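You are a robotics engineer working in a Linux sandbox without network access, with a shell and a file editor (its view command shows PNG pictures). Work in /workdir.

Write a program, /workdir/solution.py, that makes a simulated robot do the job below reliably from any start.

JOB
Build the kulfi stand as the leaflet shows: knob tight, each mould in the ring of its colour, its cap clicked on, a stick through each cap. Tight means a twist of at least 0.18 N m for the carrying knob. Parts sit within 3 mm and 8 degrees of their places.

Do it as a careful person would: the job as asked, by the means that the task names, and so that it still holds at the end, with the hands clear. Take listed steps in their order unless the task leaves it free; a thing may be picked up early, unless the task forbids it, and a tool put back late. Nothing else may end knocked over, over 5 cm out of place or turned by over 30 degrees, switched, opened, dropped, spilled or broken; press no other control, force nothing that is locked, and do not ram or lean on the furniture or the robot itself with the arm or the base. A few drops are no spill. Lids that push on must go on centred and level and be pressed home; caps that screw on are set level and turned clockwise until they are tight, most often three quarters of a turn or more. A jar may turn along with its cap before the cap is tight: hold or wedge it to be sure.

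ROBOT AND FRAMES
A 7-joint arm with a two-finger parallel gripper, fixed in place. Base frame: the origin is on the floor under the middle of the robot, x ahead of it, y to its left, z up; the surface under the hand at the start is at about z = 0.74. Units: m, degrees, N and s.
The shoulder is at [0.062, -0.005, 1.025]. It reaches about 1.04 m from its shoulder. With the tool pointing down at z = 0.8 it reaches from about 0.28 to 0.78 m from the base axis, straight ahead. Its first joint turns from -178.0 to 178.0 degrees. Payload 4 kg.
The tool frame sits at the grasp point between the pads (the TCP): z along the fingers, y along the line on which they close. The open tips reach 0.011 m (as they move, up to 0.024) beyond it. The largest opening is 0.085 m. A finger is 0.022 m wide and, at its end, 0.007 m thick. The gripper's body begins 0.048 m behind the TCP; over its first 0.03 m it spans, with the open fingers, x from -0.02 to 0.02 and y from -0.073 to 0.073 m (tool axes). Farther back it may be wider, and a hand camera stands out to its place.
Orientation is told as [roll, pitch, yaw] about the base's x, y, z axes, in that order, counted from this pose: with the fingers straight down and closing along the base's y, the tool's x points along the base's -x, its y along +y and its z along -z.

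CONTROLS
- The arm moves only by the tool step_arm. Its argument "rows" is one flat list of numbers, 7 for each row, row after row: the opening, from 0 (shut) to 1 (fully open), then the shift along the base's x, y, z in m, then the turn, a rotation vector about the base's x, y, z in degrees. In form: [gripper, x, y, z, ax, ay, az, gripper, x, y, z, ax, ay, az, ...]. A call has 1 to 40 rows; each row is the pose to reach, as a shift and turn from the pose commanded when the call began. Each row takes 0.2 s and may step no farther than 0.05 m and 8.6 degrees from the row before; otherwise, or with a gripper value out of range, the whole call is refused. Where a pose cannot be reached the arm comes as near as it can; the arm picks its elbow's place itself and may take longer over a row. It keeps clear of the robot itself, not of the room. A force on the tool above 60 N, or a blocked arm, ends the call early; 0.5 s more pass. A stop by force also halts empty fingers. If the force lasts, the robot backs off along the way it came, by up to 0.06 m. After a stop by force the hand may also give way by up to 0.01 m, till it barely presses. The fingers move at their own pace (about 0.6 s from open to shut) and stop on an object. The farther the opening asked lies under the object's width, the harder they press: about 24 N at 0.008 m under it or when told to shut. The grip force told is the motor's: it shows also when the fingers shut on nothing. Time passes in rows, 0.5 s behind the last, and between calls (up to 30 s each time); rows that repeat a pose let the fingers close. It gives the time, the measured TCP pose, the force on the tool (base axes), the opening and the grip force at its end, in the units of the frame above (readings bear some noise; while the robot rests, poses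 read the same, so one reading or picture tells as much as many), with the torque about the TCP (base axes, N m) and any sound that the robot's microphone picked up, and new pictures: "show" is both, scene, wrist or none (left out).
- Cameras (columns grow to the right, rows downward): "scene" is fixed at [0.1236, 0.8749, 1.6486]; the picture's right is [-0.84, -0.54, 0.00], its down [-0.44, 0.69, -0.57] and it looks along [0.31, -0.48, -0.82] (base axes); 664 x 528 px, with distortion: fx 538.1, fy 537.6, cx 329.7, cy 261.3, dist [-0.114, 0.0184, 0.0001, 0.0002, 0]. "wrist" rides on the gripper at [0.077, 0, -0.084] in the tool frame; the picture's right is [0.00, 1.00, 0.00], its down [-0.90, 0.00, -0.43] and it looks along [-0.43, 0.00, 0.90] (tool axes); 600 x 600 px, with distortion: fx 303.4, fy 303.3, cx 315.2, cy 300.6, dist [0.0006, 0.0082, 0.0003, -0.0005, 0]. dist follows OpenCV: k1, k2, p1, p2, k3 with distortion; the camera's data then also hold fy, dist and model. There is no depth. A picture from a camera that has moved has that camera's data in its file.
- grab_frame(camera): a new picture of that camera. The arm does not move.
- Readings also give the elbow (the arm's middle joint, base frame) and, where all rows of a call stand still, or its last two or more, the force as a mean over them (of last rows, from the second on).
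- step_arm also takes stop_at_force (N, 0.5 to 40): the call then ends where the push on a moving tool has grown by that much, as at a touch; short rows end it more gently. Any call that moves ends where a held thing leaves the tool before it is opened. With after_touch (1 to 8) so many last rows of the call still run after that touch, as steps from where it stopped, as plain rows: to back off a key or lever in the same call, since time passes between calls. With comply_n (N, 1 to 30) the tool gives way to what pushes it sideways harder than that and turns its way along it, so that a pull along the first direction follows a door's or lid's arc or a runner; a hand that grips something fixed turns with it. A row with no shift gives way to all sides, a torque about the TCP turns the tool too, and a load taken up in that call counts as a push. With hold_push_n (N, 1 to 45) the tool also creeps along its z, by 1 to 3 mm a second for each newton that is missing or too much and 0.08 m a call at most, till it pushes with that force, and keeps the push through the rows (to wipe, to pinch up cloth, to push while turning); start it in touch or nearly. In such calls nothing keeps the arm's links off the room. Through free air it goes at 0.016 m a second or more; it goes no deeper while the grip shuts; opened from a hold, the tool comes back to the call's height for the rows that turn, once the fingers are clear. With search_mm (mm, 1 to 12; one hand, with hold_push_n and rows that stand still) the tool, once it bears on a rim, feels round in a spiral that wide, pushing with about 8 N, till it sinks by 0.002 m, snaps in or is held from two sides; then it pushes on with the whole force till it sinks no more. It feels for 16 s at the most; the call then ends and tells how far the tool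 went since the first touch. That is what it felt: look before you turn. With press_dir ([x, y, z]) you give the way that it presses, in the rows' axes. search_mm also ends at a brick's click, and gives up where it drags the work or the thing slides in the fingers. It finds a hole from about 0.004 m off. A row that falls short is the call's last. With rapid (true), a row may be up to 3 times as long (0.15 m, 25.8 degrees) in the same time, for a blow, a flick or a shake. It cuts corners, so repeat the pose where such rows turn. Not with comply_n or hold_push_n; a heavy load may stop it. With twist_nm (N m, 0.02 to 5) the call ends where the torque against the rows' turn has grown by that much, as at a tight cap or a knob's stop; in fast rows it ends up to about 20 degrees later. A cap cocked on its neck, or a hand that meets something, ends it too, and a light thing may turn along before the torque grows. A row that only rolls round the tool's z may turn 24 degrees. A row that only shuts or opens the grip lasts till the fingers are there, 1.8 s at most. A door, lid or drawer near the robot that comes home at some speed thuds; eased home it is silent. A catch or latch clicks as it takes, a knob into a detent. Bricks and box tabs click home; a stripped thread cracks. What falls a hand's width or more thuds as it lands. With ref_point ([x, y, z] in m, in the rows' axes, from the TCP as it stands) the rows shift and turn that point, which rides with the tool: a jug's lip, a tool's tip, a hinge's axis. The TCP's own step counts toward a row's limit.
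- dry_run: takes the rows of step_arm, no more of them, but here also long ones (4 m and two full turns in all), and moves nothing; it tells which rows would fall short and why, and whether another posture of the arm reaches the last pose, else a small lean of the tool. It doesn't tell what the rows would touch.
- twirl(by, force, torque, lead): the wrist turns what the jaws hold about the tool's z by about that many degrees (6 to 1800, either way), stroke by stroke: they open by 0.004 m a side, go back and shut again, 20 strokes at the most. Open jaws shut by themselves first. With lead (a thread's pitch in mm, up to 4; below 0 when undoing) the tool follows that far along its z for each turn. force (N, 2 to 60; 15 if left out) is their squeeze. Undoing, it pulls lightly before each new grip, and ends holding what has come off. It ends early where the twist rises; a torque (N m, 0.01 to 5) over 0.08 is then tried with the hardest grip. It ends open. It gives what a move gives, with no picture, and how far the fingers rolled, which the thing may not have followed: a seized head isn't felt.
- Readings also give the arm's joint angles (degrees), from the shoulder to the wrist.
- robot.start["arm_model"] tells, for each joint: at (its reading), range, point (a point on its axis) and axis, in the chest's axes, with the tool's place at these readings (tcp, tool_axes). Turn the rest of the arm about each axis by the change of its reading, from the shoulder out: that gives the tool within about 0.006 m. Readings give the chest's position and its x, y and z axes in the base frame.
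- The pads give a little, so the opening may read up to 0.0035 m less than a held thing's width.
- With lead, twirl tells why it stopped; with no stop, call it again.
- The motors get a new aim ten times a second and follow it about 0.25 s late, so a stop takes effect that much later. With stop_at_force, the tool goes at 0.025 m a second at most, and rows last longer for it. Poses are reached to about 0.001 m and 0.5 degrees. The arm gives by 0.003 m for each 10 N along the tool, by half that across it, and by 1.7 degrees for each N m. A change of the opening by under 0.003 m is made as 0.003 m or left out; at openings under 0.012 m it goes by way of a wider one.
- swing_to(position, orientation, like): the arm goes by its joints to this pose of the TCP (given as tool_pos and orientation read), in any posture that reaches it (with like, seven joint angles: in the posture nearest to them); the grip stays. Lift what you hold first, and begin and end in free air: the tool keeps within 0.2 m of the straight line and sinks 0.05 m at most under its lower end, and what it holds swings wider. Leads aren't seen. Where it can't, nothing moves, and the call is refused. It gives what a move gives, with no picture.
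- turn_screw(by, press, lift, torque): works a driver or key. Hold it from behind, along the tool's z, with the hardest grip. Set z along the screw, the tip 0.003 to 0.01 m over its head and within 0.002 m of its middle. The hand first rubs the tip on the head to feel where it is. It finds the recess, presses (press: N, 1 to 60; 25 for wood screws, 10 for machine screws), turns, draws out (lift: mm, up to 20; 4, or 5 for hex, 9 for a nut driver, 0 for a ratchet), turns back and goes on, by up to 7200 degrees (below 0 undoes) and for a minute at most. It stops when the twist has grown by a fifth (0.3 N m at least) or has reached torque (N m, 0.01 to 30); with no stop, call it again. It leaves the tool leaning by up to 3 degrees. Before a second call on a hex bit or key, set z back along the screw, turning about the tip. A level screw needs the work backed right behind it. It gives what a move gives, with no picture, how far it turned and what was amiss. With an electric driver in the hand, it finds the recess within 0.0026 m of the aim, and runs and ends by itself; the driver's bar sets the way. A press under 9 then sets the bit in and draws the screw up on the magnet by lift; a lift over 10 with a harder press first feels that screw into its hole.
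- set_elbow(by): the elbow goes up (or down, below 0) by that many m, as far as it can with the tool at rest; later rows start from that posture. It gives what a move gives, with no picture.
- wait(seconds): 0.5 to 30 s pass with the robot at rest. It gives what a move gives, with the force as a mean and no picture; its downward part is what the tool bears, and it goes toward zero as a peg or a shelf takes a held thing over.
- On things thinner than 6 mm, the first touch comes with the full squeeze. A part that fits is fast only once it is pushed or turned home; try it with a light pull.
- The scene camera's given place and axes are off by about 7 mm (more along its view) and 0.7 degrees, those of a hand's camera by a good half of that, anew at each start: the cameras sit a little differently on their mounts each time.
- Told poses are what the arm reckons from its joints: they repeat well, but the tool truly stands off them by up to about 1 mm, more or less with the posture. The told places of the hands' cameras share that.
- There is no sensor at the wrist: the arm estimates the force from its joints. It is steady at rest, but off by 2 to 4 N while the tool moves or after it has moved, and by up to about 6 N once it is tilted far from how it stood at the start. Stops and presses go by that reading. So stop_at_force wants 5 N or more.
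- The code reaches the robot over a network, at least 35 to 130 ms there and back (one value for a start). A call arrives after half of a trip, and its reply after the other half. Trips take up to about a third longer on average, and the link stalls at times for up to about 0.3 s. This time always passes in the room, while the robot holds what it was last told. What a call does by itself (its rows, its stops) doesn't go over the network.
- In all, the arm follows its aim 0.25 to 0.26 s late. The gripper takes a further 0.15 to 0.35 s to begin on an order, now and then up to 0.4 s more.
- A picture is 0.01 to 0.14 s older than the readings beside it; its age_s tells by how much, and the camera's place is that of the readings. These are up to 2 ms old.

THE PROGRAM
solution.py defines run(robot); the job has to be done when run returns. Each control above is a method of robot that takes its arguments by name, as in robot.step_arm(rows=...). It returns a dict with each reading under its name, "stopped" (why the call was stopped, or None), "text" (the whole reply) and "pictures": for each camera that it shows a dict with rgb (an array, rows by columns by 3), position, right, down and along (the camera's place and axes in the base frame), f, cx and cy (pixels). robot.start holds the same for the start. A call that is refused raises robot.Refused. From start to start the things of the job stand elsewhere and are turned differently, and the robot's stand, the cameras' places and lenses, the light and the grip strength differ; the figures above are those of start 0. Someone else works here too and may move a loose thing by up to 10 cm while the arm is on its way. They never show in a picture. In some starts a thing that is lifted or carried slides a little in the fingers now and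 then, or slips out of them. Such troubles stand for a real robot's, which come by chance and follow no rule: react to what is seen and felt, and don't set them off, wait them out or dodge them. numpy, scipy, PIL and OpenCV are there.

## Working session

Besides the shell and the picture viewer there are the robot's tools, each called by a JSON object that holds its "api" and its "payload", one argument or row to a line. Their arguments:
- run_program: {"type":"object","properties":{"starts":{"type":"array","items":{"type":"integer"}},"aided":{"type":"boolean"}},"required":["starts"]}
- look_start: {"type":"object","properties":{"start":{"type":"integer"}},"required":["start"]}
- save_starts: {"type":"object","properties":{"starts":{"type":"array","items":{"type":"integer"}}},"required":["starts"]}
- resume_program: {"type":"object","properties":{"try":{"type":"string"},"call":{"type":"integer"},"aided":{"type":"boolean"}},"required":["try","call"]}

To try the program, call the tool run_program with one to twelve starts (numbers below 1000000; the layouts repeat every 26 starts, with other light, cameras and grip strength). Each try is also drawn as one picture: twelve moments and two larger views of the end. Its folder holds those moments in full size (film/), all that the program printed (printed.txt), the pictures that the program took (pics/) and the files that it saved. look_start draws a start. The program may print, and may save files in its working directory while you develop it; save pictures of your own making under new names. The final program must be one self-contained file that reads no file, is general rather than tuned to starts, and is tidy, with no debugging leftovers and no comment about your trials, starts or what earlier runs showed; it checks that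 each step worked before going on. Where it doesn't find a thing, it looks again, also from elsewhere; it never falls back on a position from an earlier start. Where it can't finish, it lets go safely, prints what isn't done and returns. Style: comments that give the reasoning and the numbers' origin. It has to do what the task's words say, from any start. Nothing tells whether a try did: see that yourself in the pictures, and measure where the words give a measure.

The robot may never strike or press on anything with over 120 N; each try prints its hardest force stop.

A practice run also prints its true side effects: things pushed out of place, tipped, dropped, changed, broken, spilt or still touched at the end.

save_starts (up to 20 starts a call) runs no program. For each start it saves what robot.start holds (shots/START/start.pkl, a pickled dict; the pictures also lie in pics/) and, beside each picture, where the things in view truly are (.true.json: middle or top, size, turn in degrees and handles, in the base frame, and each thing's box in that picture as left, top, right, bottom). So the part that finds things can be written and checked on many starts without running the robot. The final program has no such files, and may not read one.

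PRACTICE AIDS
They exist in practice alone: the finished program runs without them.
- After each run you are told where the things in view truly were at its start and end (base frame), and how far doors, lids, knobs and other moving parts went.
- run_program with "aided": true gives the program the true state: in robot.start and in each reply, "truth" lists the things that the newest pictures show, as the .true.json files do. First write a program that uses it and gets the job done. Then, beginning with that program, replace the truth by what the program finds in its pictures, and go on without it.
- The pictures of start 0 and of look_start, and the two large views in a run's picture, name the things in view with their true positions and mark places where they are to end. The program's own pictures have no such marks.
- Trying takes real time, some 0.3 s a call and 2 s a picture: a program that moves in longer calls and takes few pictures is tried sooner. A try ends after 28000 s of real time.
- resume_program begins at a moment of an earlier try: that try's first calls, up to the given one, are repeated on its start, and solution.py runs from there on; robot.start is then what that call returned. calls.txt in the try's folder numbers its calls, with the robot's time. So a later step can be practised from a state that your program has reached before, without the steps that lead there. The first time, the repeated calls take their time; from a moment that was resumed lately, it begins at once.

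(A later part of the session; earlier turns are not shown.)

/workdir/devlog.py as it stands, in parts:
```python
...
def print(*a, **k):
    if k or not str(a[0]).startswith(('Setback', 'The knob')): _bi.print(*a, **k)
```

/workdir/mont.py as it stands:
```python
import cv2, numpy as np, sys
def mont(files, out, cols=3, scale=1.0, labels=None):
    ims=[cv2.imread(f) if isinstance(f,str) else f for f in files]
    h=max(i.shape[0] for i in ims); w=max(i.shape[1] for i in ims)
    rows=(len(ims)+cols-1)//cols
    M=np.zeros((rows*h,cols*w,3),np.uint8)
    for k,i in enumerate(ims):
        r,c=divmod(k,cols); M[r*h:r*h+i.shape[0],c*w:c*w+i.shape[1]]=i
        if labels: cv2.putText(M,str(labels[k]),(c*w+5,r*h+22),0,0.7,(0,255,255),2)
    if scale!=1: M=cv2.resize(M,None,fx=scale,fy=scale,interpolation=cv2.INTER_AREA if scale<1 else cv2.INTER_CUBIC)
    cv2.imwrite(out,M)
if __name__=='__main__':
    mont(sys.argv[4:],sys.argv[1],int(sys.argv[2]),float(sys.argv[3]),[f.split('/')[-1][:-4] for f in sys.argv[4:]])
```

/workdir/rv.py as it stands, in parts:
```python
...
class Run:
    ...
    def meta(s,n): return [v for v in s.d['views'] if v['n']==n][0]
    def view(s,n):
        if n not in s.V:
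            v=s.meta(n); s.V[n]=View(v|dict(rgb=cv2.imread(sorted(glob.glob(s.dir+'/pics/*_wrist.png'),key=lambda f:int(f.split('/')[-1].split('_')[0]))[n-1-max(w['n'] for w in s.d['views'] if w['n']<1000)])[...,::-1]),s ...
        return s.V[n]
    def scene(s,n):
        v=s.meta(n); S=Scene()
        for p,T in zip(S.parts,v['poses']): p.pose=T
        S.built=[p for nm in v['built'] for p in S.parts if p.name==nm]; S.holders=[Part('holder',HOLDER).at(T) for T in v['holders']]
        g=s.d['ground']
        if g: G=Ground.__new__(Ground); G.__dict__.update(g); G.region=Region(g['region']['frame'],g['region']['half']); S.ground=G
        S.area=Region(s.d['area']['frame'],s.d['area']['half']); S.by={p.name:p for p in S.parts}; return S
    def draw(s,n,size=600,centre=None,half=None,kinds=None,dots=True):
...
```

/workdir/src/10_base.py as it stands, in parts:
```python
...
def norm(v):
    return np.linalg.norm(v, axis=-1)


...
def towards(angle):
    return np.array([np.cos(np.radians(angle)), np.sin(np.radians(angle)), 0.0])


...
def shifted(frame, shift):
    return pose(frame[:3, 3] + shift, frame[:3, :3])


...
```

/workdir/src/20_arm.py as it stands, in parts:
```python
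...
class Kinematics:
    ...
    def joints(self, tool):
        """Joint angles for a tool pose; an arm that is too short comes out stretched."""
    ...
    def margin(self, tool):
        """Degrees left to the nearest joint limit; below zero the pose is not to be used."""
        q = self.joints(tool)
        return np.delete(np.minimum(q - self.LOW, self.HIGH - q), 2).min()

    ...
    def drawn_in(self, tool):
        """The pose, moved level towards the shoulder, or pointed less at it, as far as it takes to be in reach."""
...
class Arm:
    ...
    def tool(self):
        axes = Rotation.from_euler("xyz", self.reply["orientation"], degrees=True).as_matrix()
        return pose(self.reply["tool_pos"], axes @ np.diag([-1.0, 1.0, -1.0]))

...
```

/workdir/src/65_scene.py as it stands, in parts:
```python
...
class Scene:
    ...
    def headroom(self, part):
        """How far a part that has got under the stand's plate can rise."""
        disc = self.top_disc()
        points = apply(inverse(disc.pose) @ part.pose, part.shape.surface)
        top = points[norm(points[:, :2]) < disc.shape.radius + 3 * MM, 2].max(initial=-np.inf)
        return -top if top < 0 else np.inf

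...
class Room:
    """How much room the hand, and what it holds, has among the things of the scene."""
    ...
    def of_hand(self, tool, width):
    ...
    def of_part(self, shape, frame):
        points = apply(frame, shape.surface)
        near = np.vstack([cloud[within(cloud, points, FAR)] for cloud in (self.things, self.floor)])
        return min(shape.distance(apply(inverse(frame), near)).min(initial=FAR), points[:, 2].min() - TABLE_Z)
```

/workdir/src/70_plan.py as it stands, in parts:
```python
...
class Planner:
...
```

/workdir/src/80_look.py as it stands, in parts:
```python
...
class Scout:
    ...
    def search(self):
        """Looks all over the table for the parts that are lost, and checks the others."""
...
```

```bash
cd /workdir && cat src/20_arm.py drop.py devlog.py res.py; cat sb.sh; cat rv.py
```

```text
# ---------------------------------------------------------------- the arm

class Kinematics:
    """The arm with its elbow straight up (third joint at zero), which is the posture it is kept in."""

    # Well inside the joints' ranges. Near zero at the fourth the arm is stretched, and at the sixth its wrist flips.
    LOW = np.array([-170, -20, -1, 17, -125, 14, -160])
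    HIGH = np.array([170, 115, 1, 138, 125, 112, 160])

    def __init__(self, start):
        model = start["arm_model"]
        points = np.array(model["point"])
        self.shoulder = np.array(start["chest position"]) + [*points[0, :2], points[1, 2]]
        self.upper = norm(points[3] - points[1])
        self.fore = norm(points[5] - points[3])
        self.hand = norm(points[5] - model["tcp"])

    def azimuth(self, point):
        return heading(np.asarray(point)[:2] - self.shoulder[:2])

    def radius(self, point):
        return norm(np.asarray(point)[:2] - self.shoulder[:2])

    def joints(self, tool):
        """Joint angles for a tool pose; an arm that is too short comes out stretched."""
        along = tool[:3, 2]
        wrist = tool[:3, 3] - self.hand * along - self.shoulder
        cosine = (wrist @ wrist - self.upper ** 2 - self.fore ** 2) / (2 * self.upper * self.fore)
        elbow = np.arccos(np.clip(cosine, -1, 1))
        lift = (np.arctan2(np.hypot(wrist[0], wrist[1]), wrist[2])
                - np.arctan2(self.fore * np.sin(elbow), self.upper + self.fore * np.cos(elbow)))
        swing = heading(wrist)
        forearm = np.sin(lift + elbow) * towards(swing) + np.cos(lift + elbow) * Z
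        hinge = unit(cross(forearm, along))
        return np.array([swing, np.degrees(lift), 0.0, np.degrees(elbow),
                         signed_angle(towards(swing + 90), hinge, -forearm), angle_between(forearm, along),
                         signed_angle(hinge, -tool[:3, 1], -along)])

    def margin(self, tool):
        """Degrees left to the nearest joint limit; below zero the pose is not to be used."""
        q = self.joints(tool)
        return np.delete(np.minimum(q - self.LOW, self.HIGH - q), 2).min()

    def polar(self, tool):
        """A pose as azimuth, radius, height, lean (a level rotation vector) and spin about the fingers."""
        azimuth = self.azimuth(tool[:3, 3])
        axes = turn(Z, -azimuth) @ tool[:3, :3]
        lean = shortest_turn(-Z, axes[:, 2])
        last_joint = self.joints(tool)[6]
        spin = last_joint + wrap(heading(lean.T @ axes[:, 0]) - last_joint)
        return np.array([azimuth, self.radius(tool[:3, 3]), tool[2, 3], *rotvec(lean), spin])

    def from_polar(self, values):
        azimuth, radius, height, *lean, spin = values
        return pose([*(self.shoulder + radius * towards(azimuth))[:2], height],
                    turn(Z, azimuth) @ turn(lean, 1) @ tool_axes(spin))

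    def drawn_in(self, tool):
        """The pose, moved level towards the shoulder, or pointed less at it, as far as it takes to be in reach."""
        inwards = -towards(self.azimuth(tool[:3, 3] - self.hand * tool[:3, 2]))
        for _ in range(300):
            q = self.joints(tool)
            if q[5] > self.HIGH[5] + 4 and tool[:3, 2] @ inwards > 0.1:
                tool = turned_about(tool, tool[:3, 3], turn(cross(Z, inwards), 1))
            elif q[3] < self.LOW[3] - 4:
                tool = shifted(tool, 1.5 * MM * inwards)
            else:
                break
        return tool

    def arc(self, start, end):
        """Poses from start to end, round the shoulder, spinning the way that does not wind the wrist up."""
        a, b = self.polar(start), self.polar(end)
        count = int(np.ceil(max(gap(start, end)[0] / 0.025, np.abs(b - a).max() / 6.0, 1)))
        return [self.drawn_in(self.from_polar(a + (b - a) * i / count)) for i in range(1, count)] + [end]


class Arm:
    """Moves the tool through poses. Rows count from the pose last commanded, which is not told, so aim tracks it."""

    FULL_OPENING = 0.085
    GIVE = 0.68 * MM  # for each newton; measured as the tool's lag behind its aim when it presses down

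    def __init__(self, robot):
        self.robot = robot
        self.kin = Kinematics(robot.start)
        self.reply = robot.start
        self.opening = self.FULL_OPENING
        self.aim = self.tool
        self.clicks = 0

    @property
    def tool(self):
        axes = Rotation.from_euler("xyz", self.reply["orientation"], degrees=True).as_matrix()
        return pose(self.reply["tool_pos"], axes @ np.diag([-1.0, 1.0, -1.0]))

    @property
    def width(self):
        return self.reply["width"]

    @property
    def force(self):
        return np.array(self.reply["force"])

    @property
    def torque(self):
        return np.array(self.reply["ft_torque"])

    def astray(self):
        """Whether the arm has left its working posture: it picks its elbow's place itself, and its wrist may flip."""
        return np.abs(self.reply["joint angles"] - self.kin.joints(self.tool)).max() > 70

    def call(self, control, **arguments):
        try:
            self.reply = getattr(self.robot, control)(**arguments)
        except self.robot.Refused as refusal:
            raise Setback(f"the robot refused a move ({refusal})") from refusal
        self.clicks += bool(re.search(r"heard.*(snap|click)", self.reply["text"]))

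    def follow(self, poses, **options):
        """One row for each pose. Returns whether all of them were run."""
        for first in range(0, len(poses), 40):
            batch = poses[first:first + 40]
            rows = [[min(self.opening / self.FULL_OPENING, 1.0), *(p[:3, 3] - self.aim[:3, 3]),
                     *rotvec(p[:3, :3] @ self.aim[:3, :3].T)] for p in batch]
            self.call("step_arm", rows=np.ravel(rows).tolist(), **options)
            if self.reply["stopped"] or "out of reach" in self.reply["text"]:
                self.aim = self.tool
                return False
            self.aim = shifted(self.tool, -self.GIVE * self.force[2] * Z) if "hold_push_n" in options else batch[-1]
        return True

    def through(self, waypoints, step=0.03, swing=7.0, **options):
        """Straight lines through the waypoints, at most step metres and swing degrees a row (0.2 s)."""
        poses, last = [], self.aim
        for waypoint in waypoints:
            distance, angle = gap(last, waypoint)
            count = int(max(distance / step, angle / swing) * 0.99) + 1
            poses += [blend(last, waypoint, (i + 1) / count) for i in range(count)]
            last = waypoint
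        return self.follow(poses, **options)

    def line(self, target, step=0.03, **options):
        return self.through([target], step, **options)

    def rise(self, height, step=0.01, **options):
        return self.line(self.kin.drawn_in(shifted(self.aim, height * Z)), step, **options)

    def stay(self, rows=1, **options):
        return self.follow([self.aim] * rows, **options)

    def ease(self):
        """Takes any push off, so that the hand does not spring forward when it comes free."""
        if gap(self.aim, self.tool)[0] > 1 * MM:
            self.line(self.tool, 5 * MM)

    def grip(self, opening):
        self.opening = max(opening, 0.0)
        self.stay(2)

    def swing(self, target):
        """Goes to a pose by the joints, ending with the elbow up."""
        axes = target[:3, :3] @ np.diag([-1.0, 1.0, -1.0])
        self.call("swing_to", position=target[:3, 3].tolist(), like=self.kin.joints(target).tolist(),
                  orientation=Rotation.from_matrix(axes).as_euler("xyz", degrees=True).tolist())
        self.aim = self.tool
_RNG = np.random.default_rng(); _DROPPED = {}
_follow = Arm.follow
def _f(self, poses, **o):
    h = B.held
    if h is not None and not o and len(poses) > 12 and h.name not in _DROPPED and gap(poses[0], poses[-1])[0] > .1:
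        _DROPPED[h.name] = _RNG.random() < {STICK: .45, CAP: .3, MOULD: .3, KNOB: .3, SPACER: .4, PLATE: .15, DISH: .15}.get(h.shape, 0)
        if _DROPPED[h.name]:
            k = int(_RNG.integers(1, min(len(poses) - 6, 16)))
            _follow(self, poses[:k]); keep = self.opening; self.opening = B.grip_width + .012; _follow(self, poses[k:k + 4]); self.opening = keep
            _p('   DROP', h.name, self.tool[:3, 3]); self.aim = self.tool
            raise Setback('dev drop')
    return _follow(self, poses, **o)
Arm.follow = _f


# ---- DEV ONLY
import pickle, time as _time, traceback as _tb
np.set_printoptions(precision=2, suppress=True, linewidth=200)
_LOG = open('log.txt', 'w'); _JL = open('joints.txt', 'w'); _SNAP = []
def _p(*a): print('%6.1f' % B.arm.reply['time'], *a, file=_LOG, flush=True)
_N = {'kulfi stand': 'stand', 'carrying knob': 'knob', 'bamboo stick': 'stick'}
def _err(part):
    T = [t for t in (_TRUTH[0] or []) if part.name.startswith(_N.get(t['name'], t['name'].replace('mould cap', 'cap')))]
    if not T: return ''
    t = min(T, key=lambda t: norm(part.middle - t['centre']))
    return 'err %s tilt %.1f/%s' % (((part.middle - t['centre']) / MM).round(1), part.tilt, t['tilt'])
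_LAST = {}; _CUR = [None]; _TRUTH = [None]; _CALLS = [0]; _PICS = [0]
_call = Arm.call
def _c(self, control, **a):
    _call(self, control, **a); _CALLS[0] += 1
    if self.reply.get('pictures'):
        _TRUTH[0] = self.reply.get('truth'); _PICS[0] += 1
        for t in _TRUTH[0] or []:
            o = _LAST.get(t['name']); _LAST[t['name']] = t
            if o and o['centre'][2] > .735 and 'stick' not in t['name'] and norm(np.subtract(o['centre'], t['centre'])) > 0.004 and not (_CUR[0] or '').startswith(_N.get(t['name'], t['name'].replace('mould cap', 'cap'))):
                _p('   TRUTH moved', t['name'], o['centre'], t['centre'], t['tilt'], 'pic', _PICS[0])
    q = np.array(self.reply['joint angles']); print('%6.1f' % self.reply['time'], _CALLS[0], q.round().astype(int), self.kin.joints(self.tool).round().astype(int), self.kin.polar(self.tool).round(2), file=_JL, flush=True)
    odd = [l for l in self.reply['text'].split('\n') if not re.match(r'(time|stops so far|mean force|joints allow|tool_pos|orientation|force|ft_torque|width|gripper_force|joint angles|elbow|chest)', l) and 'picture' not in l and '.png' not in l and l.strip()]
    odd = [l for l in odd if not re.match(r'(ran|Ran|done|Done)', l)]
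    if odd: _p('   call', _CALLS[0], '|'.join(odd).replace('the force on the tool changed by as much as was asked','FORCE').split('; the commanded pose')[0][:300])
Arm.call = _c
def log(kind, *a):
    arm = B.arm
    if kind == 'exc':
        _p(_tb.format_exc())
    elif kind == 'find':
        _p('find', a[0], np.array(a[1:5]), a[5].middle.round(3) * 1000, _err(a[5]), 'pic', _PICS[0])
    elif kind == 'move':
        part, m, final = a; _CUR[0] = part.name
        _p('==', part.name, 'final' if final else 'REST', 'cost %.1f' % m.cost, '' if m is NO_MOVE else 'slant %.0f w %.0f/%.0f tcp %s' % (angle_between(m.tool[:3, 2], -Z) * np.sign(m.tool[2, 0]), m.width / MM, m.opening / MM, (m.tool[:3, 3] / MM).round()), 'call', _CALLS[0])
    elif a and isinstance(a[0], Fit):
        f = a[0]; _p('  ', kind, 'pic', _PICS[0], f.change.round(1), 'sup %.2f/%.2f seen %.1f' % (f.support, getattr(f, 'other', f).support, f.seen), _err(f.part), *a[1:])
        v = B.view; _SNAP.append((kind, _PICS[0], f.part.name, f.pose))
    elif kind == 'confirm':
        if a[1] + 0.5 * a[2] < 0.8: _p('   confirm', a[0].name, np.array(a[1:]), 'pic', _PICS[0], _err(a[0]))
    elif kind == 'at grasp':
        _p('   at grasp', ((arm.tool - a[1])[:3, 3] / MM), 'F', arm.force)
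    elif kind == 'closed':
        _p('   closed %.1f' % (arm.width / MM), arm.reply['gripper_force'], 'F', arm.force)
    elif kind == 'placed':
        p = a[0]; _p('   placed', ((inverse(p.carrier.pose @ p.seat) @ p.pose)[:3, 3] / MM).round(1), _err(p), *a[1:])
    elif kind == 'text':
        _p('   z %.1f' % ((arm.tool[2, 3] - TABLE_Z) / MM), 'F', arm.force, 'T', arm.torque, 'w %.1f' % (arm.width / MM), *a)
    else:
        _p('  ', kind, *[round(x, 2) if isinstance(x, float) else x for x in a], 'F', arm.force)
_VIEWS = []
_look = Scout.look
def _l(self):
    v = _look(self); P = self.arm.reply['pictures']['wrist']
    _VIEWS.append({k: x for k, x in P.items() if k != 'rgb'} | dict(n=_PICS[0], call=_CALLS[0], width=v.width, truth=_TRUTH[0], poses=[p.pose for p in self.scene.parts], built=[p.name for p in self.scene.built], held=self.held and (self.held.name, self.held.pose), holders=[h.pose for h in self.scene.holders]))
    return v
Scout.look = _l
_run = run
def run(robot):
    t0 = _time.process_time()
    try: _run(robot)
    except Exception as e:
        _p(_tb.format_exc()); print('EXC', repr(e)[:200])
    finally:
        g = B.scene.ground
        pickle.dump(dict(views=_VIEWS, snaps=_SNAP, mount=B.mount.__dict__, area=B.scene.area and B.scene.area.__dict__, ground=g and g.__dict__ | dict(region=g.region.__dict__), start={k: v for k, v in robot.start.items() if k != 'pictures'}), open('dev.pkl', 'wb'))
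        _p('END calls', _CALLS[0], 'pics', _PICS[0], 'cpu %.0f' % (_time.process_time() - t0))
_init = Scout.__init__
def _i(self, robot):
    global B
    B = self; _init(self, robot)
Scout.__init__ = _i
_nm = Planner.next_move
def _n(self, part):
    _VIEWS.append(dict(_VIEWS[-1] if _VIEWS else {}, n=1000 + _CALLS[0], call=_CALLS[0], poses=[p.pose for p in self.scene.parts], built=[p.name for p in self.scene.built], holders=[h.pose for h in self.scene.holders], held=None))
    return _nm(self, part)
Planner.next_move = _n
import builtins as _bi
def print(*a, **k):
    if k or not str(a[0]).startswith(('Setback', 'The knob')): _bi.print(*a, **k)
"""python res.py RUN CALL 'part names,...' : solution.py that resumes after that call (a view with an empty hand) and builds these parts."""
import pickle,sys,base64,zlib,os,glob
run,call,names=sys.argv[1],int(sys.argv[2]),sys.argv[3].split(',')
d=pickle.load(open(f'runs/{run}/dev.pkl','rb')); v=[v for v in d['views'] if v['call']<=call and not v['held']][-1]
d['start'].pop('truth',None)
blob=base64.b64encode(zlib.compress(pickle.dumps(dict(d,views=None,snaps=None,v=v))))
os.system('./mk.sh')
open('solution.py','a').write(f'''
import base64, zlib
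_D = pickle.loads(zlib.decompress(base64.b64decode({blob!r})))
def _build(self):
    d, v, S = _D, _D['v'], self.scene
    self.mount.__dict__.update(d['mount']); self.arm.opening = min(self.arm.width, .085)
    for p, T in zip(S.parts, v['poses']): p.pose = T
    S.built = [p for nm in v['built'] for p in S.parts if p.name == nm]; S.holders = [Part('holder', HOLDER).at(T) for T in v['holders']]
    self.fastened = set(p for p in S.built if p.shape in (KNOB, CAP)); S.lost = dict.fromkeys(p for p in S.parts if p.pose is None)
    S.area = Region(d['area']['frame'], d['area']['half'])
    g = d['ground']; G = S.ground = Ground.__new__(Ground); G.__dict__.update(g); G.region = Region(g['region']['frame'], g['region']['half'])
    if 'floor' not in g:
        G.floor = np.where(ndimage.binary_erosion(abs(G.grid[..., 2] - BOARD_Z) < 1e-6, iterations=3), BOARD_Z, TABLE_Z)
        G.boards = np.vstack([G.boards, sockets_beside(S.holders, S.area.frame[:3, 0])])
    for p in S.lost:
        T = [t for t in v['truth'] if p.name.startswith(_N.get(t['name'], t['name'].replace('mould cap', 'cap'))) and ('stick' not in p.name or t['tilt'] > 10)]
        if T: S.lost[p] = np.array(T[0]['centre'])
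    nxt = self.next_part
    def only(tries, most):
        if all(any(p.name == n for p in S.built) for n in {names!r}) or self.held is None and sum(tries.values()) > {int(sys.argv[4]) if len(sys.argv)>4 else 12}: return None
        return nxt(tries, most)
    self.next_part = only; self.assemble(TRIES)
Builder.build = _build
_run2 = run
def run(robot):
    robot.start = dict(_D['start'], **robot.step_arm(rows=[min(robot.start['width'] / .085, 1), 0, 0, 0, 0, 0, 0], show='wrist')); _run2(robot)
''')
print('resume at call',v['call'])
#!/bin/bash
# sb.sh RUN_start : setbacks and moves, condensed
grep -E "==|DROP|SETBACK|aim off|Error|stand carried" runs/$1/log.txt | sed -E 's/ +/ /g; s/ F \[[^]]*\]//; s/ T \[[^]]*\]//; s/stick for the ([a-z]+) cap/st \1/g; s/there was no way to grip the.*/noway/; s/ w [0-9]+\/[0-9]+ tcp \[[^]]*\]//; s/^ ?[0-9.]+ //; s/SETBACK/!/; s/ cost//; s/slant /s/; s/call /c/; s/z [0-9.]+ w [0-9.]+ //' | uniq -c | sed -E 's/^ +1 //; s/^ +//' | grep -A${3:-12} -m${2:-99} DROP | tr '\n' ';' | sed 's/== //g' | cut -c1-${4:-900}; echo
from dev import *
from t2 import overlay
class Run:
    def __init__(s,name):
        s.dir=sorted(glob.glob(f'/workdir/runs/{name}' if '_' in name else f'/workdir/runs/*_start{name}'))[-1]; s.d=d=pickle.load(open(s.dir+'/dev.pkl','rb')); s.m=Mount(); s.m.__dict__.update(d['mount']); s.K=Kinematics(d['start']); s.V={}
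    def meta(s,n): return [v for v in s.d['views'] if v['n']==n][0]
    def view(s,n):
        if n not in s.V:
            v=s.meta(n); s.V[n]=View(v|dict(rgb=cv2.imread(sorted(glob.glob(s.dir+'/pics/*_wrist.png'),key=lambda f:int(f.split('/')[-1].split('_')[0]))[n-1-max(w['n'] for w in s.d['views'] if w['n']<1000)])[...,::-1]),s.m,v['width'])
        return s.V[n]
    def scene(s,n):
        v=s.meta(n); S=Scene()
        for p,T in zip(S.parts,v['poses']): p.pose=T
        S.built=[p for nm in v['built'] for p in S.parts if p.name==nm]; S.holders=[Part('holder',HOLDER).at(T) for T in v['holders']]
        g=s.d['ground']
        if g: G=Ground.__new__(Ground); G.__dict__.update(g); G.region=Region(g['region']['frame'],g['region']['half']); S.ground=G
        S.area=Region(s.d['area']['frame'],s.d['area']['half']); S.by={p.name:p for p in S.parts}; return S
    def draw(s,n,size=600,centre=None,half=None,kinds=None,dots=True):
        v=s.view(n); by={p.name:p for p in parts_of_the_job()}; sn=[x for x in s.d['snaps'] if x[1]==n and (kinds is None or x[0] in kinds)]
        if half is None: c,h=np.array([300,300.]),300
        else:
            c3=apply(sn[-1][3],by[sn[-1][2]].shape.middle if centre is None else np.array(centre)*MM); c=v.project(c3); h=half*MM*v.focal[0]/norm(c3-v.eye)
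        k=size/2/h; M=np.array([[k,0,size/2-k*c[0]],[0,k,size/2-k*c[1]]]); im=cv2.warpAffine(v.rgb[...,::-1].copy(),M,(size,size),flags=cv2.INTER_CUBIC)
        im=cv2.convertScaleAbs(im,alpha=235/max(np.percentile(im,97),30))
        for j,(kind,_,name,T) in enumerate(sn if dots else []):
            p,a=by[name].shape.edges(apply(inverse(T),v.eye))
            for q in v.project(apply(T,p))*k+M[:,2]:
                if np.isfinite(q).all() and abs(q).max()<9999: cv2.circle(im,(int(q[0]*16),int(q[1]*16)),16,(255,0,255) if kind=='held' else (0,255,0),-1,cv2.LINE_AA,4)
        cv2.putText(im,str(n),(5,20),0,.6,(0,255,255),2); return im
if __name__=='__main__':
    R=Run(sys.argv[1]); ns=sys.argv[2:]; mont([R.draw(int(n),600 if len(ns)<3 else 480) for n in ns],'v/a.png',min(3,len(ns)))
```

```bash
cd /workdir && ls runs | tail -15; ./sb.sh 036_start73 9 14 1500; ./sb.sh 036_start76 9 30 2500; ./sb.sh 036_start72 9 14 1500
```

```text
034_start70
034_start71
034_start83
034_start86
035_start67
036_start72
036_start73
036_start74
036_start75
036_start76
036_start77
036_start78
036_start79
037_start77
038_start77
DROP green mould [ 0.21 -0.67 0.96];! dev drop;green mould REST 7.5 s90 c358;green mould final 2.6 s30 c372;red mould final 1.0 s0 c391;DROP red mould [ 0.39 -0.53 1. ];! dev drop;red mould REST 7.9 s-82 c440;13 ! there is no free way for the hand;

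DROP spacer tube [ 0.29 -0.63 0.94];! dev drop;spacer tube final inf c87;stand carried [-11.9 139.81 14.36] [-12.2 139.47 0. ];! the stand is not where it was;spacer tube final inf c107;stand carried [ 7.75 2.42 16.96] [8.66 5. 0. ];spacer tube final inf c126;stand carried [7.13 3.94 9.66] [8.66 5. 0. ];aim off 3.23 0.38;spacer tube final inf c145;stand carried [10.89 -2.02 13.96] [10. 0. 0.];spacer tube final inf c164;stand carried [ 15.78 -11.72 13.56] [ 16.38 -11.47 0. ];spacer tube final inf c184;stand carried [ 9.43 4.51 12.26] [8.66 5. 0. ];spacer tube final inf c203;stand carried [ 15.47 -14.49 24.86] [ 16.38 -11.47 0. ];aim off 3.3 0.5;spacer tube final inf c224;stand carried [ 9.96 3.4 13.46] [9.06 4.23 0. ];spacer tube final inf c243;stand carried [ 8.6 -2.97 10.46] [ 9.85 -1.74 0. ];blue mould final 1.6 s12 c262;green mould final 1.4 s8 c281;red mould final 1.2 s4 c301;yellow mould final 1.4 s8 c319;blue cap final 3.2 s12 c338;green cap final 2.9 s4 c361;red cap final 2.4 s0 c386;DROP red cap [ 0.4 -0.6 0.94];! dev drop;red cap final inf c408;! noway;red cap final inf c417;! noway;red cap final inf c426;! noway;yellow cap final 4.0 s16 c435;DROP yellow cap [ 0.13 -0.74 0.94];! dev drop;yellow cap REST 2.9 s30 c457;yellow cap final 3.2 s-12 c470;! the yellow cap has slid in the fingers;aim off 2.23 0.48;! the yellow cap has slid in the fingers;aim off 2.18 0.3;aim off 1.7 0.35;2 ! the yellow cap has slid in the fingers;aim off 1.61 0.35;! the yellow cap has slid in the fingers;aim off 1.8 0.24;red cap final inf c529;! noway;red cap REST 10.3 s105 c539;red cap final 2.4 s0 c563;red cap final 2.8 s0 c598;red cap final 3.5 s8 c623;aim off 2.1 0.18;red cap REST 2.6 s12 c644;yellow cap final 2.5 s0 c665;st blue final 1.2 s16 c688;! the st blue has slid in the fingers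;st green final 1.1 s12 c707;st red final 0.7 s8 c722;DROP st red [ 0.34 -0.59 0.98];! dev drop;st red REST 4.0 s-82 c745;! the st red is not in the fingers;st red REST 3.0 s-90 c772;! the st red is not in the fingers;st red REST 3.6 s90 c794;! the fingers met something on the way to the st red;st yellow final 0.4 s0 c810;st red REST 3.6 s-90 c825;! the st red is not in the fingers;st red REST 4.7 s98 c847;! the st red is not in the fingers;st red REST 8.5 s98 c869;! the st red is not in the fingers;st red final inf c891;! noway;st red final inf c900;! noway;st red final inf c909;! noway;stand carried [ -9.19 -16.46 12.24] [ -77.15 -127.72 -0. ];stand carried [-1.29 -4.01 14.34] [ -67.96 -

DROP drip dish [ 0.32 -0.61 0.93];! dev drop;drip dish final 3.8 s-30 c49;aim off 1.61 0.13;holder plate final 1.9 s0 c69;spacer tube final 1.8 s-8 c88;knob final 1.3 s4 c106;blue mould final 1.0 s0 c199;DROP blue mould [ 0.3 -0.62 1. ];! dev drop;blue mould final inf c221;stand carried [-17.42 98.95 12.93] [-17.36 98.48 0. ];blue mould final 4.8 s68 c239;aim off 1.67 0.21;green mould final 1.7 s12 c257;aim off 412.73 104.89;! the arm stopped short (stopped in row 6: the held thing left the tool; the commanded pose is now the measured one);green mould final 4.4 s-60 c278;red mould final 1.0 s0 c296;yellow mould final 1.0 s0 c315;DROP yellow mould [ 0.3 -0.46 0.97];! dev drop;yellow mould final 3.5 s23 c338;blue cap final 2.4 s0 c356;DROP blue cap [ 0.38 -0.5 0.94];! dev drop;blue cap final inf c379;! noway;blue cap final inf c388;! noway;blue cap final inf c397;! noway;aim off 1.64 0.1;green cap final 2.4 s0 c406;aim off 2.02 0.24;red cap final 2.4 s0 c431;yellow cap final 3.5 s16 c454;blue cap final inf c476;! noway;--;DROP st green [ 0.28 -0.51 1.02];! dev drop;st green REST 3.5 s90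 c554;aim off 1.61 0.28;! the st green is not in the fingers;st green REST 4.0 s90 c577;st green final 2.1 s-23 c595;aim off 109.89 30.05;! the arm stopped short (stopped in row 11: the held thing left the tool; the commanded pose is now the measured one);st red final 0.5 s0 c619;DROP st red [ 0.21 -0.48 1.04];! dev drop;st red final 3.8 s-52 c642;st yellow final 0.4 s0 c658;DROP st yellow [ 0.25
```

```bash
cd /workdir && grep -n -E "stand (gripped|lifted|carried|down)|held thing" runs/036_start76/log.txt | head -12 | cut -c1-220; echo; grep -n -A22 "red mould REST" runs/036_start73/log.txt | cut -c1-200
```

```text
68: 242.7    z 148.0 F [-0.2  0.8  1. ] T [-0.08  0.13 -0.18] w 7.6 stand gripped [0.2  0.11 0.76]
69: 244.8    call 92 stopped in row 6: the held thing left the tool
70: 244.8    z 161.7 F [ 0.8 -1.  -0.5] T [ 0.21 -0.06 -0.24] w 0.0 stand lifted [ 0.4  -0.39 14.46]
71: 251.0    z 161.6 F [-0.4  0.3 -0.4] T [ 0.15 -0.1  -0.14] w 0.0 stand carried [-11.9  139.81  14.36] [-12.2  139.47   0.  ]
72: 254.1    z 142.8 F [-0.7 -0.1  0. ] T [ 0.09 -0.23 -0.06] w 0.0 stand down [-11.9  138.81  -4.44]
80: 291.5    z 147.1 F [-0.4  0.3  1.5] T [ 0.02 -0.01 -0.19] w 7.6 stand gripped [ 0.15  0.02 -0.14]
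81: 293.3    z 153.9 F [  0.4   0.7 -11.1] T [ 0.01  0.13 -0.35] w 7.6 stand lifted [ 0.35 -0.38  6.66]
82: 294.2    z 164.2 F [ 1.4 -0.3  0.3] T [ 0.14  0.15 -0.19] w 0.0 stand carried [ 7.75  2.42 16.96] [8.66 5.   0.  ]
83: 294.7    call 114 stopped in row 1: the held thing left the tool
84: 294.7    z 160.4 F [0.7 0.1 0.3] T [ 0.01  0.1  -0.18] w 0.0 stand down [ 9.15  4.52 13.16]
90: 330.7    z 147.5 F [ 1.1 -0.1  0.2] T [ 0.11  0.08 -0.17] w 7.6 stand gripped [0.23 0.14 0.26]
91: 332.5    z 153.6 F [  0.3   0.  -12. ] T [ 0.03  0.02 -0.25] w 7.6 stand lifted [0.13 0.44 6.36]

183: 962.4 == red mould REST cost 7.9 slant -82 w 32/46 tcp [22.  0. 14.] call 440
184- 997.8    close pic 69 [-0.1 -0.  -0.3  0.2  0.  -0.3] sup 0.79/0.79 seen 1.0 err [-0.2  0.4  0.6] tilt 77.7/78 0.99
185-1000.0    close pic 70 [ 0.   0.3 -0.5  0.5 -0.   0.2] sup 0.77/0.76 seen 2.0 err [-0.2  0.7  0.1] tilt 77.2/78 1.0
186-1003.2    at grasp [ 0.03  0.26 -0.22] F [-1.4  2.2  1.3]
187-1005.1    closed 31.2 20.3 F [-1.3  2.3  1.2]
188-1006.7    SETBACK there is no free way for the hand F [-1.2  1.1 -0.1]
189-1012.5    held pic 71 [ 0.2 -0.2  0.4 -0.2 -0.5  0. ] sup 0.66/0.67 seen 0.6 err [0.7 0.7 0.3] tilt 76.7/78
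190-1012.5    SETBACK there is no free way for the hand F [-1.2  1.2 -0.1]
191-1018.4    held pic 72 [ 0.1 -0.2  0.3 -0.2 -0.5  0. ] sup 0.66/0.66 seen 0.6 err [0.6 0.7 0.3] tilt 76.7/78
192-1018.4    SETBACK there is no free way for the hand F [-1.2  1.2  0. ]
193-1024.1    held pic 73 [ 0.2 -0.2  0.4 -0.2 -0.6  0. ] sup 0.67/0.69 seen 0.6 err [0.6 0.7 0.3] tilt 76.7/78
194-1024.1    SETBACK there is no free way for the hand F [-1.2  1.3 -0.1]
195-1029.9    held pic 74 [ 0.2 -0.2  0.4 -0.3 -0.5  0. ] sup 0.66/0.70 seen 0.6 err [0.6 0.7 0.2] tilt 76.8/78
196-1029.9    SETBACK there is no free way for the hand F [-1.2  1.3 -0.1]
197-1035.7    held pic 75 [ 0.2 -0.2  0.4 -0.2 -0.6  0. ] sup 0.67/0.70 seen 0.6 err [0.6 0.7 0.3] tilt 76.7/78
198-1035.7    SETBACK there is no free way for the hand F [-1.2  1.3 -0.1]
199-1041.5    held pic 76 [ 0.1 -0.2  0.3 -0.2 -0.5  0. ] sup 0.67/0.70 seen 0.6 err [0.6 0.6 0.3] tilt 76.7/78
200-1041.5    SETBACK there is no free way for the hand F [-1.1  1.4 -0.1]
201-1047.1    held pic 77 [ 0.2 -0.2  0.4 -0.2 -0.5  0. ] sup 0.65/0.68 seen 0.6 err [0.7 0.7 0.2] tilt 76.8/78
202-1047.1    SETBACK there is no free way for the hand F [-1.2  1.4 -0.2]
203-1052.8    held pic 78 [ 0.1 -0.2  0.4 -0.2 -0.4  0. ] sup 0.67/0.69 seen 0.6 err [0.6 0.7 0.3] tilt 76.8/78
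204-1052.8    SETBACK there is no free way for the hand F [-1.2  1.5 -0.2]
205-1058.7    held pic 79 [ 0.1 -0.2  0.3 -0.2 -0.5  0. ] sup 0.65/0.69 seen 0.6 err [0.7 0.6 0.3] tilt 76.8/78
```

```bash
cd /workdir && cat dev.py | head -20; cat > t63.py <<'E'
from rv import *
R=Run('036_start73'); S=R.scene(71); v=R.view(71); m=R.meta(71)
P=Planner(S,R.K); held=S.by[m['held'][0]].at(m['held'][1]); room=Room(S); w=v.width
def ra(tool,leaving=False): return min(room.of_hand(tool,w),room.of_part(held.shape,tool@held.pose))
t=v.tool; print(room.of_hand(t,w),room.of_part(held.shape,t@held.pose),R.K.joints(t).round(),R.K.margin(t),S.headroom(held.at(t@held.pose)))
for h in (0,.005,.01,.02,.04,.06,.1):
    u=R.K.drawn_in(shifted(t,h*Z)); print(h,room.of_hand(u,w),room.of_part(held.shape,u@held.pose),R.K.margin(u))
for way in range(0,360,45):
    print(way,[round(ra(shifted(t,0.01*s*towards(way)))*1000,1) for s in range(9)])
cv2.imwrite('v/a.png',np.hstack([R.draw(69,480),R.draw(71,480)]))
E
export OMP_NUM_THREADS=1 OPENBLAS_NUM_THREADS=1; python t63.py
```

```text
import glob,pickle,time,sys
for _f in sorted(glob.glob('/workdir/src/*.py')): exec(compile(open(_f).read(),_f,'exec'))
from mont import mont
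np.set_printoptions(precision=3,suppress=True,linewidth=200)
def load(run):
    d=pickle.load(open(f'/workdir/runs/{run}/data.pkl','rb')); m=Mount(); V=[]
    for s in d['shots']:
        v=View(s,m,s['width']); m.note(s['tool'],v.told); v.tag=s['tag']; v.s=s; V.append(v)
    return d,m,V
RUNS=['007_start18','007_start19']+['008_start%d'%i for i in (0,3,4,5,8,11,14,16,20,22,23,25)]
STAT=[]
NAMES={'kulfi stand':'stand','carrying knob':'knob','bamboo stick':'stick 1'}
def myname(n): return NAMES.get(n,n.replace('mould cap','cap'))
def log(*a):
    if a[0]=='find': STAT.append(a[1:])
    else: print(*a)
0.009287949832880643 0.002895229353386059 [-73.  75.   0.  23.  -1.  87. -17.] 5.814792629960319 0.007300345544822694
0 0.009287949832880643 0.002895229353386059 5.814792629960319
0.005 0.010839187721247416 0.002801309526675625 5.432543626362779
0.01 0.01308377031724664 0.0001710352748277022 5.015144532050773
0.02 0.018106986350074877 -0.005441938414062486 4.066710971015439
0.04 0.02 -0.00533852870016166 1.6327405075665453
0.06 0.02 0.004060387660242814 -1.8037034274602792
0.1 0.02 0.02 -2.5822150544433278
0 [np.float64(2.9), np.float64(-2.4), np.float64(-8.3), np.float64(-12.9), np.float64(-16.0), np.float64(-15.5), np.float64(-12.5), np.float64(-9.5), np.float64(-9.6)]
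45 [np.float64(2.9), np.float64(-2.5), np.float64(-6.9), np.float64(-11.2), np.float64(-17.4), np.float64(-18.7), np.float64(-17.8), np.float64(-16.5), np.float64(-13.4)]
90 [np.float64(2.9), np.float64(0.7), np.float64(-5.7), np.float64(-7.9), np.float64(-7.9), np.float64(-7.7), np.float64(-7.8), np.float64(-8.0), np.float64(-7.8)]
135 [np.float64(2.9), np.float64(4.9), np.float64(0.4), np.float64(-2.5), np.float64(-3.1), np.float64(-3.4), np.float64(-3.1), np.float64(-8.3), np.float64(-13.6)]
180 [np.float64(2.9), np.float64(3.0), np.float64(-2.2), np.float64(-3.3), np.float64(-7.6), np.float64(-12.1), np.float64(-12.2), np.float64(-12.0), np.float64(-11.4)]
225 [np.float64(2.9), np.float64(5.0), np.float64(0.4), np.float64(-2.5), np.float64(-3.1), np.float64(-8.3), np.float64(-12.0), np.float64(-12.0), np.float64(-13.2)]
270 [np.float64(2.9), np.float64(5.6), np.float64(6.6), np.float64(6.6), np.float64(4.2), np.float64(-3.8), np.float64(-11.8), np.float64(-13.9), np.float64(-8.2)]
315 [np.float64(2.9), np.float64(0.5), np.float64(-0.5), np.float64(-0.9), np.float64(-0.9), np.float64(0.5), np.float64(2.6), np.float64(0.3), np.float64(-5.2)]
```

View /workdir/v/a.png

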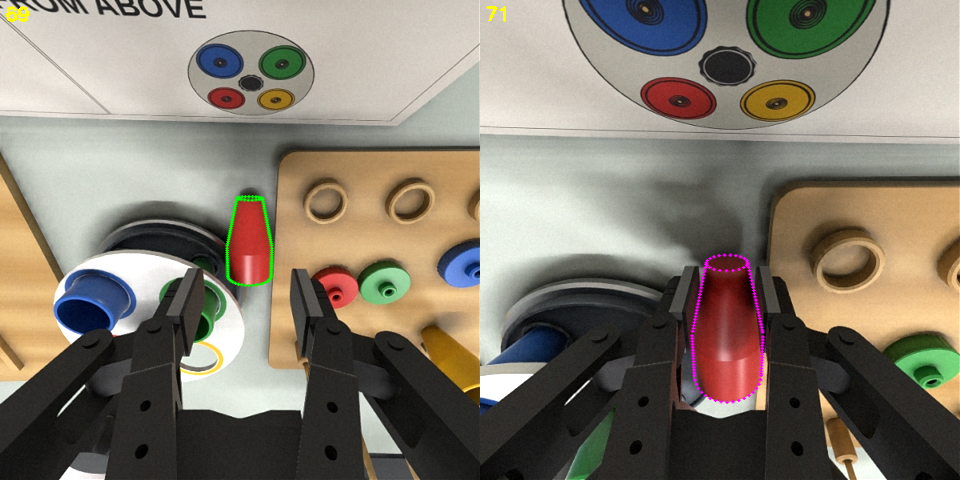

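```bash
cd /workdir && cat > t64.py <<'E'
import re,glob,numpy as np
rows=[]
for f in sorted(glob.glob('runs/0[23]*_start*/log.txt')):
    for l in open(f):
        m=re.search(r'find (.*?) \[(.*?)\] \[(.*?)\] (?:err \[(.*?)\])?',l)
        if not m: continue
        s=np.array(m[2].split(),float)
        if len(s)!=4: continue
        e=np.linalg.norm(np.array(m[4].split(),float)) if m[4] else -1
        if s[1]>.42 and s[2]>.5 and s[3]<=1.3: rows.append((f[5:-8],m[1],s,round(e,1),m[3]))
for r in rows: print(*r)
E
python t64.py | cut -c1-150 | tail -50
```

```text
024_start53 stick for the green cap [0.27 0.61 0.98 1.2 ] 9.6 536.  -5. 813.
026_start52 stick for the red cap [0.23 0.84 0.99 0.96] 1.0 489.  57. 812.
036_start79 spacer tube [0.24 0.62 0.96 0.84] 2.0 606. 164. 763.
036_start79 spacer tube [0.23 0.62 0.96 0.84] 1.2 605. 164. 766.
036_start79 spacer tube [0.17 0.65 0.97 0.65] 30.2 609. 173. 794.
036_start79 stick for the red cap [0.3  0.55 0.76 1.13] 75.5 614. 149. 895.
036_start79 stick for the red cap [0.25 0.53 0.7  1.27] 35.3 584. 138. 839.
```

```bash
cd /workdir && grep -n -A9 "== stick for the red cap REST" runs/036_start76/log.txt | cut -c1-190 | head -44
```

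```text
624:1629.3 == stick for the red cap REST cost 4.0 slant -82 w 5/19 tcp [ 24.   0. 123.] call 745
625-1645.8    call 746 stops so far: 2
626-1646.5    call 747 stops so far: 2
627-1646.5    close pic 206 [ 0.3 -0.2 -0.3  0.   0.  -0. ] sup 0.84/0.84 seen 1.0 err [-0.4  0.1 -0.8] tilt 90.0/90 0.98
628-1647.8    call 748 stops so far: 2
629-1648.6    call 749 stops so far: 2
630-1648.6    close pic 207 [-0.   0.2 -0.1  0.   0.  -0.1] sup 0.81/0.80 seen 2.0 err [-0.4  0.3 -0.9] tilt 90.0/90 0.99
631-1650.1    call 750 stops so far: 2
632-1650.1    at grasp [0.22 0.47 0.65] F [-0.1 -1.6 -1.2]
633-1651.7    call 751 stops so far: 2
--
662:1683.1 == stick for the red cap REST cost 3.0 slant -90 w 5/19 tcp [23.  0. 84.] call 772
663-1692.2    call 773 stops so far: 2
664-1693.0    call 774 stops so far: 2
665-1693.0    close pic 213 [ 0.1  0.2 -0.6  0.   0.   0. ] sup 0.89/0.89 seen 1.0 err [-0.  -0.5 -0.9] tilt 90.0/90 0.98
666-1694.4    call 775 stops so far: 2
667-1695.2    call 776 stops so far: 2
668-1695.2    close pic 214 [-0.1  0.1 -0.4  0.   0.  -0.1] sup 0.86/0.86 seen 2.0 err [-0.1 -0.5 -1.3] tilt 90.0/90 0.97
669-1696.7    call 777 stops so far: 2
670-1696.7    at grasp [ 0.64 -0.33  2.89] F [-1.6 -0.9  4.1]
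671-1698.3    call 778 stops so far: 2
--
691:1718.9 == stick for the red cap REST cost 3.6 slant 90 w 5/19 tcp [-23.   0. 106.] call 794
692-1728.4    call 795 stops so far: 2
693-1729.1    call 796 stops so far: 2
694-1729.1    close pic 219 [-0.  -0.3 -0.2  0.   0.   0.1] sup 0.83/0.82 seen 1.0 err [-0.2  0.  -1.3] tilt 90.0/90 0.98
695-1730.4    call 797 stops so far: 2
696-1731.1    call 798 stops so far: 2
697-1731.1    close pic 220 [-0.1  0.2  0.2  0.   0.   0. ] sup 0.81/0.82 seen 2.0 err [-0.4  0.2 -1.1] tilt 90.0/90 0.97
698-1732.8    call 799 stops so far: 2|stopped in row 4: FORCE
699-1732.8    at grasp [-0.12 -0.22  8.3 ] F [ 0.2  1.1 -0.3]
700-1733.6    call 800 stops so far: 2
--
741:1789.1 == stick for the red cap REST cost 3.6 slant -90 w 5/11 tcp [23.  0. 62.] call 825
742-1795.8    call 826 stops so far: 2
743-1796.5    call 827 stops so far: 2
744-1796.5    close pic 229 [-0.  -0.  -0.8  0.   0.   0.2] sup 0.90/0.91 seen 1.0 err [-0.3  0.3 -1.1] tilt 90.0/90 0.98
745-1797.8    call 828 stops so far: 2
746-1798.5    call 829 stops so far: 2
747-1798.5    close pic 230 [-0.1  0.1  0.2  0.   0.  -0.1] sup 0.87/0.87 seen 2.0 err [-0.4  0.4 -0.9] tilt 90.0/90 0.97
748-1800.1    call 830 stops so far: 2
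749-1800.1    at grasp [0.1  0.98 2.88] F [-2.1  1.8  4.7]
750-1801.6    call 831 stops so far: 2
--
```

```bash
cd /workdir && sed -n '633,661p' runs/036_start76/log.txt | grep -v "stops so far: 2$" | cut -c1-190; export OMP_NUM_THREADS=1 OPENBLAS_NUM_THREADS=1; python rv.py 036_start76 206 207 214
```

```text
1653.8    closed 5.3 21.0 F [-0.4 -1.2 -1. ]
1662.3    held pic 208 [0. 0. 0. 0. 0. 0.] sup 0.45/0.45 seen 0.8 err [ 0.   0.3 -0.9] tilt 90.2/90
1665.8    lowered -4.0 [ 0.33  0.45 -3.67] F [ 0.1 -1.  -0.6]
1665.8    SETBACK the stick for the red cap is not in the fingers F [ 0.1 -1.  -0.6]
1666.3    call 760 stops so far: 2|stopped in row 1: the held thing left the tool
1668.8    around stick for the red cap F [-0.5 -0.5 -1.6]
1683.1 find stick for the red cap [0.55 0.87 1.   4.  ] [ 592. -422.  740.] err [-0.1 -0.4 -2.8] tilt 90.0/90 pic 212
1683.1    grounded stick for the red cap 2.51 F [-0.8 -2.7 -0.7]
```

View /workdir/v/a.png

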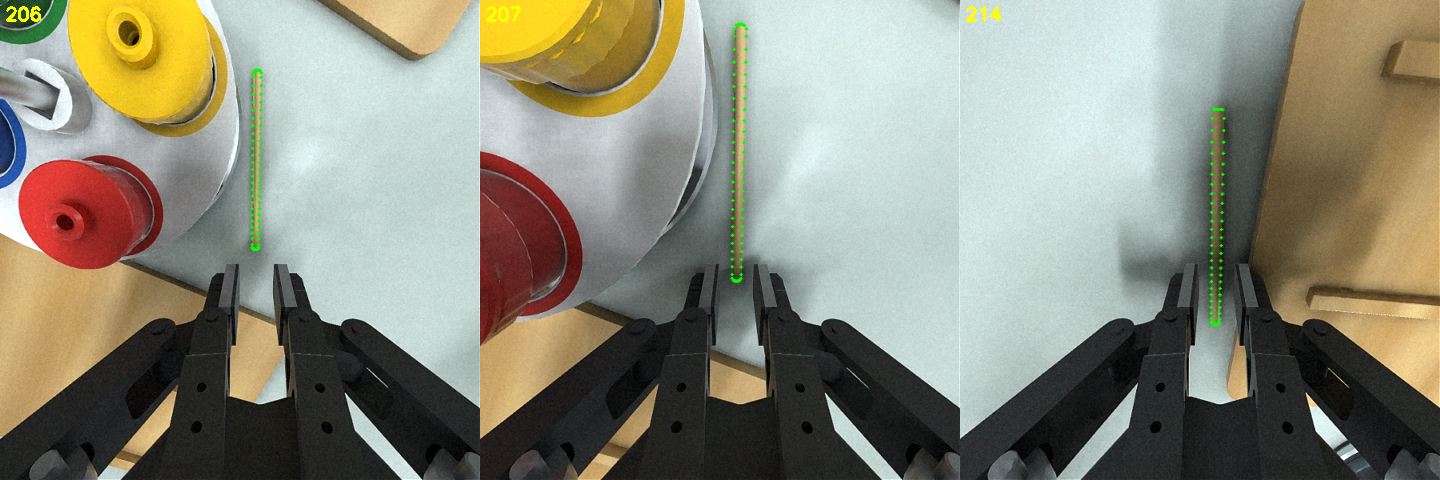

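```bash
cd /workdir && sed -n '670,690p;749,800p' runs/036_start76/log.txt | grep -v "stops so far: 2$" | cut -c1-170; cat src/44_hand.py | head -40; grep -n "TABLE_Z =\|BOARD_Z =" src/*
```

```text
1696.7    at grasp [ 0.64 -0.33  2.89] F [-1.6 -0.9  4.1]
1700.4    SETBACK the stick for the red cap is not in the fingers F [-0.7 -1.6  1.9]
1704.6    around stick for the red cap F [-0.7 -0.5 -0.1]
1718.9 find stick for the red cap [0.5  0.86 1.   4.  ] [ 593. -431.  742.] err [-0.2  0.3 -1.2] tilt 90.0/90 pic 218
1800.1    at grasp [0.1  0.98 2.88] F [-2.1  1.8  4.7]
1803.7    SETBACK the stick for the red cap is not in the fingers F [ 0.4 -1.6  1.2]
1807.9    around stick for the red cap F [-1.5 -1.1 -0.8]
1824.0 find stick for the red cap [0.51 0.84 1.   4.  ] [ 593. -434.  742.] err [-0.8 -0.1 -1.2] tilt 90.0/90 pic 234
1824.0 == stick for the red cap REST cost 4.7 slant 98 w 5/19 tcp [-24.   0. 121.] call 847
1835.3    close pic 235 [-0.1  0.2  0.1  0.   0.   0. ] sup 0.86/0.87 seen 1.0 err [-0.9  0.2 -1.1] tilt 90.0/90 0.98
1837.5    close pic 236 [-0.2 -0.1 -0.   0.   0.  -0. ] sup 0.84/0.80 seen 1.7 err [-1.   0.1 -1.1] tilt 90.0/90 0.99
1839.2    at grasp [-0.12  1.21  2.5 ] F [-2.9  1.6  4.8]
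1843.0    SETBACK the stick for the red cap is not in the fingers F [ 0.2 -0.5  3. ]
1844.9    call 857 stops so far: 2|stopped in row 1: the held thing left the tool
1847.4    around stick for the red cap F [-0.6 -0.4 -1.1]
1863.4 find stick for the red cap [0.47 0.81 1.   4.  ] [ 593. -437.  742.] err [-0.6  0.  -0.9] tilt 90.0/90 pic 240
1863.4 == stick for the red cap REST cost 8.5 slant 98 w 5/11 tcp [-24.   0. 121.] call 869
# ---------------------------------------------------------------- the hand

FAR = 20 * MM  # room that is ample


def link_end(width):
    """A finger swings on a 57.5 mm link; this is the link's run along the tool's y and z."""
    out = width / 2 - 5.65 * MM
    return np.array([out, np.sqrt((57.5 * MM) ** 2 - out ** 2)])


def fingertip(width):
    """How far the tips reach beyond the TCP: 11 mm when open, 24 mm when nearly shut."""
    return link_end(width)[1] - 33 * MM


class Hand:
    """The gripper at one opening, with camera and wrist, as boxes with rounded edges in the tool's frame."""

    def __init__(self, width):
        self.boxes = []
        half, tip = width / 2 / MM, fingertip(width) / MM
        self.tips = np.array([[0, half + 3.6, tip], [0, -half - 3.6, tip]]) * MM
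        pivot = np.array([13.2, -77.5])
        knuckle = pivot + link_end(width) / MM
        swing = heading(link_end(width)) - heading(link_end(0.0853))
        crank = [30.6, -83.5] + 31.7 * towards(swing - 6.8)[:2]
        for a, b, half_x, half_y in (((half + 3.6, tip - 37.5), (half + 3.6, tip), 11, 3.6),  # pad
                                     ((half + 9, tip - 38), (half + 5.5, tip - 5), 8, 4.5),  # its back
                                     ((half + 9, tip - 36), (half + 30, tip - 52), 13.5, 8),  # finger joint
                                     (pivot, knuckle + 6 * unit(knuckle - pivot), 19.5, 6.5),  # inner link
                                     (crank + [0, -6], (half + 25.5, tip - 51), 13.5, 7)):  # outer link
            for side in (1, -1):
                self.add_bar([0, side * a[0], a[1]], [0, side * b[0], b[1]], half_x, half_y, rounding=3)
        self.fingers = len(self.boxes)
        self.add_bar([0, 0, -48], [0, 0, -70], 16, 22, rounding=3)  # palm
        self.add_bar([0, 0, -66], [0, 0, -90], 31, 40, rounding=5)  # its shoulders
        self.add_bar([0, 0, -66], [0, 0, -180], 38, 43, rounding=25)  # gripper's body
        self.add_bar([0, 0, -120], [0, 0, -360], 47, 47, rounding=45)  # wrist
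        self.add_bar([77, 0, -83], [91, 0, -112], 18, 18, rounding=4)  # camera, with room for its mount's error
src/10_base.py:16:TABLE_Z = 0.74  # told with the job; the parts' true heights are measured
src/10_base.py:17:BOARD_Z = TABLE_Z + 10 * MM  # the wooden boards that the parts are laid out on
```

```bash
cd /workdir && export OMP_NUM_THREADS=1 OPENBLAS_NUM_THREADS=1; python rv.py 036_start76 208 210
```

```text
(no output)
```

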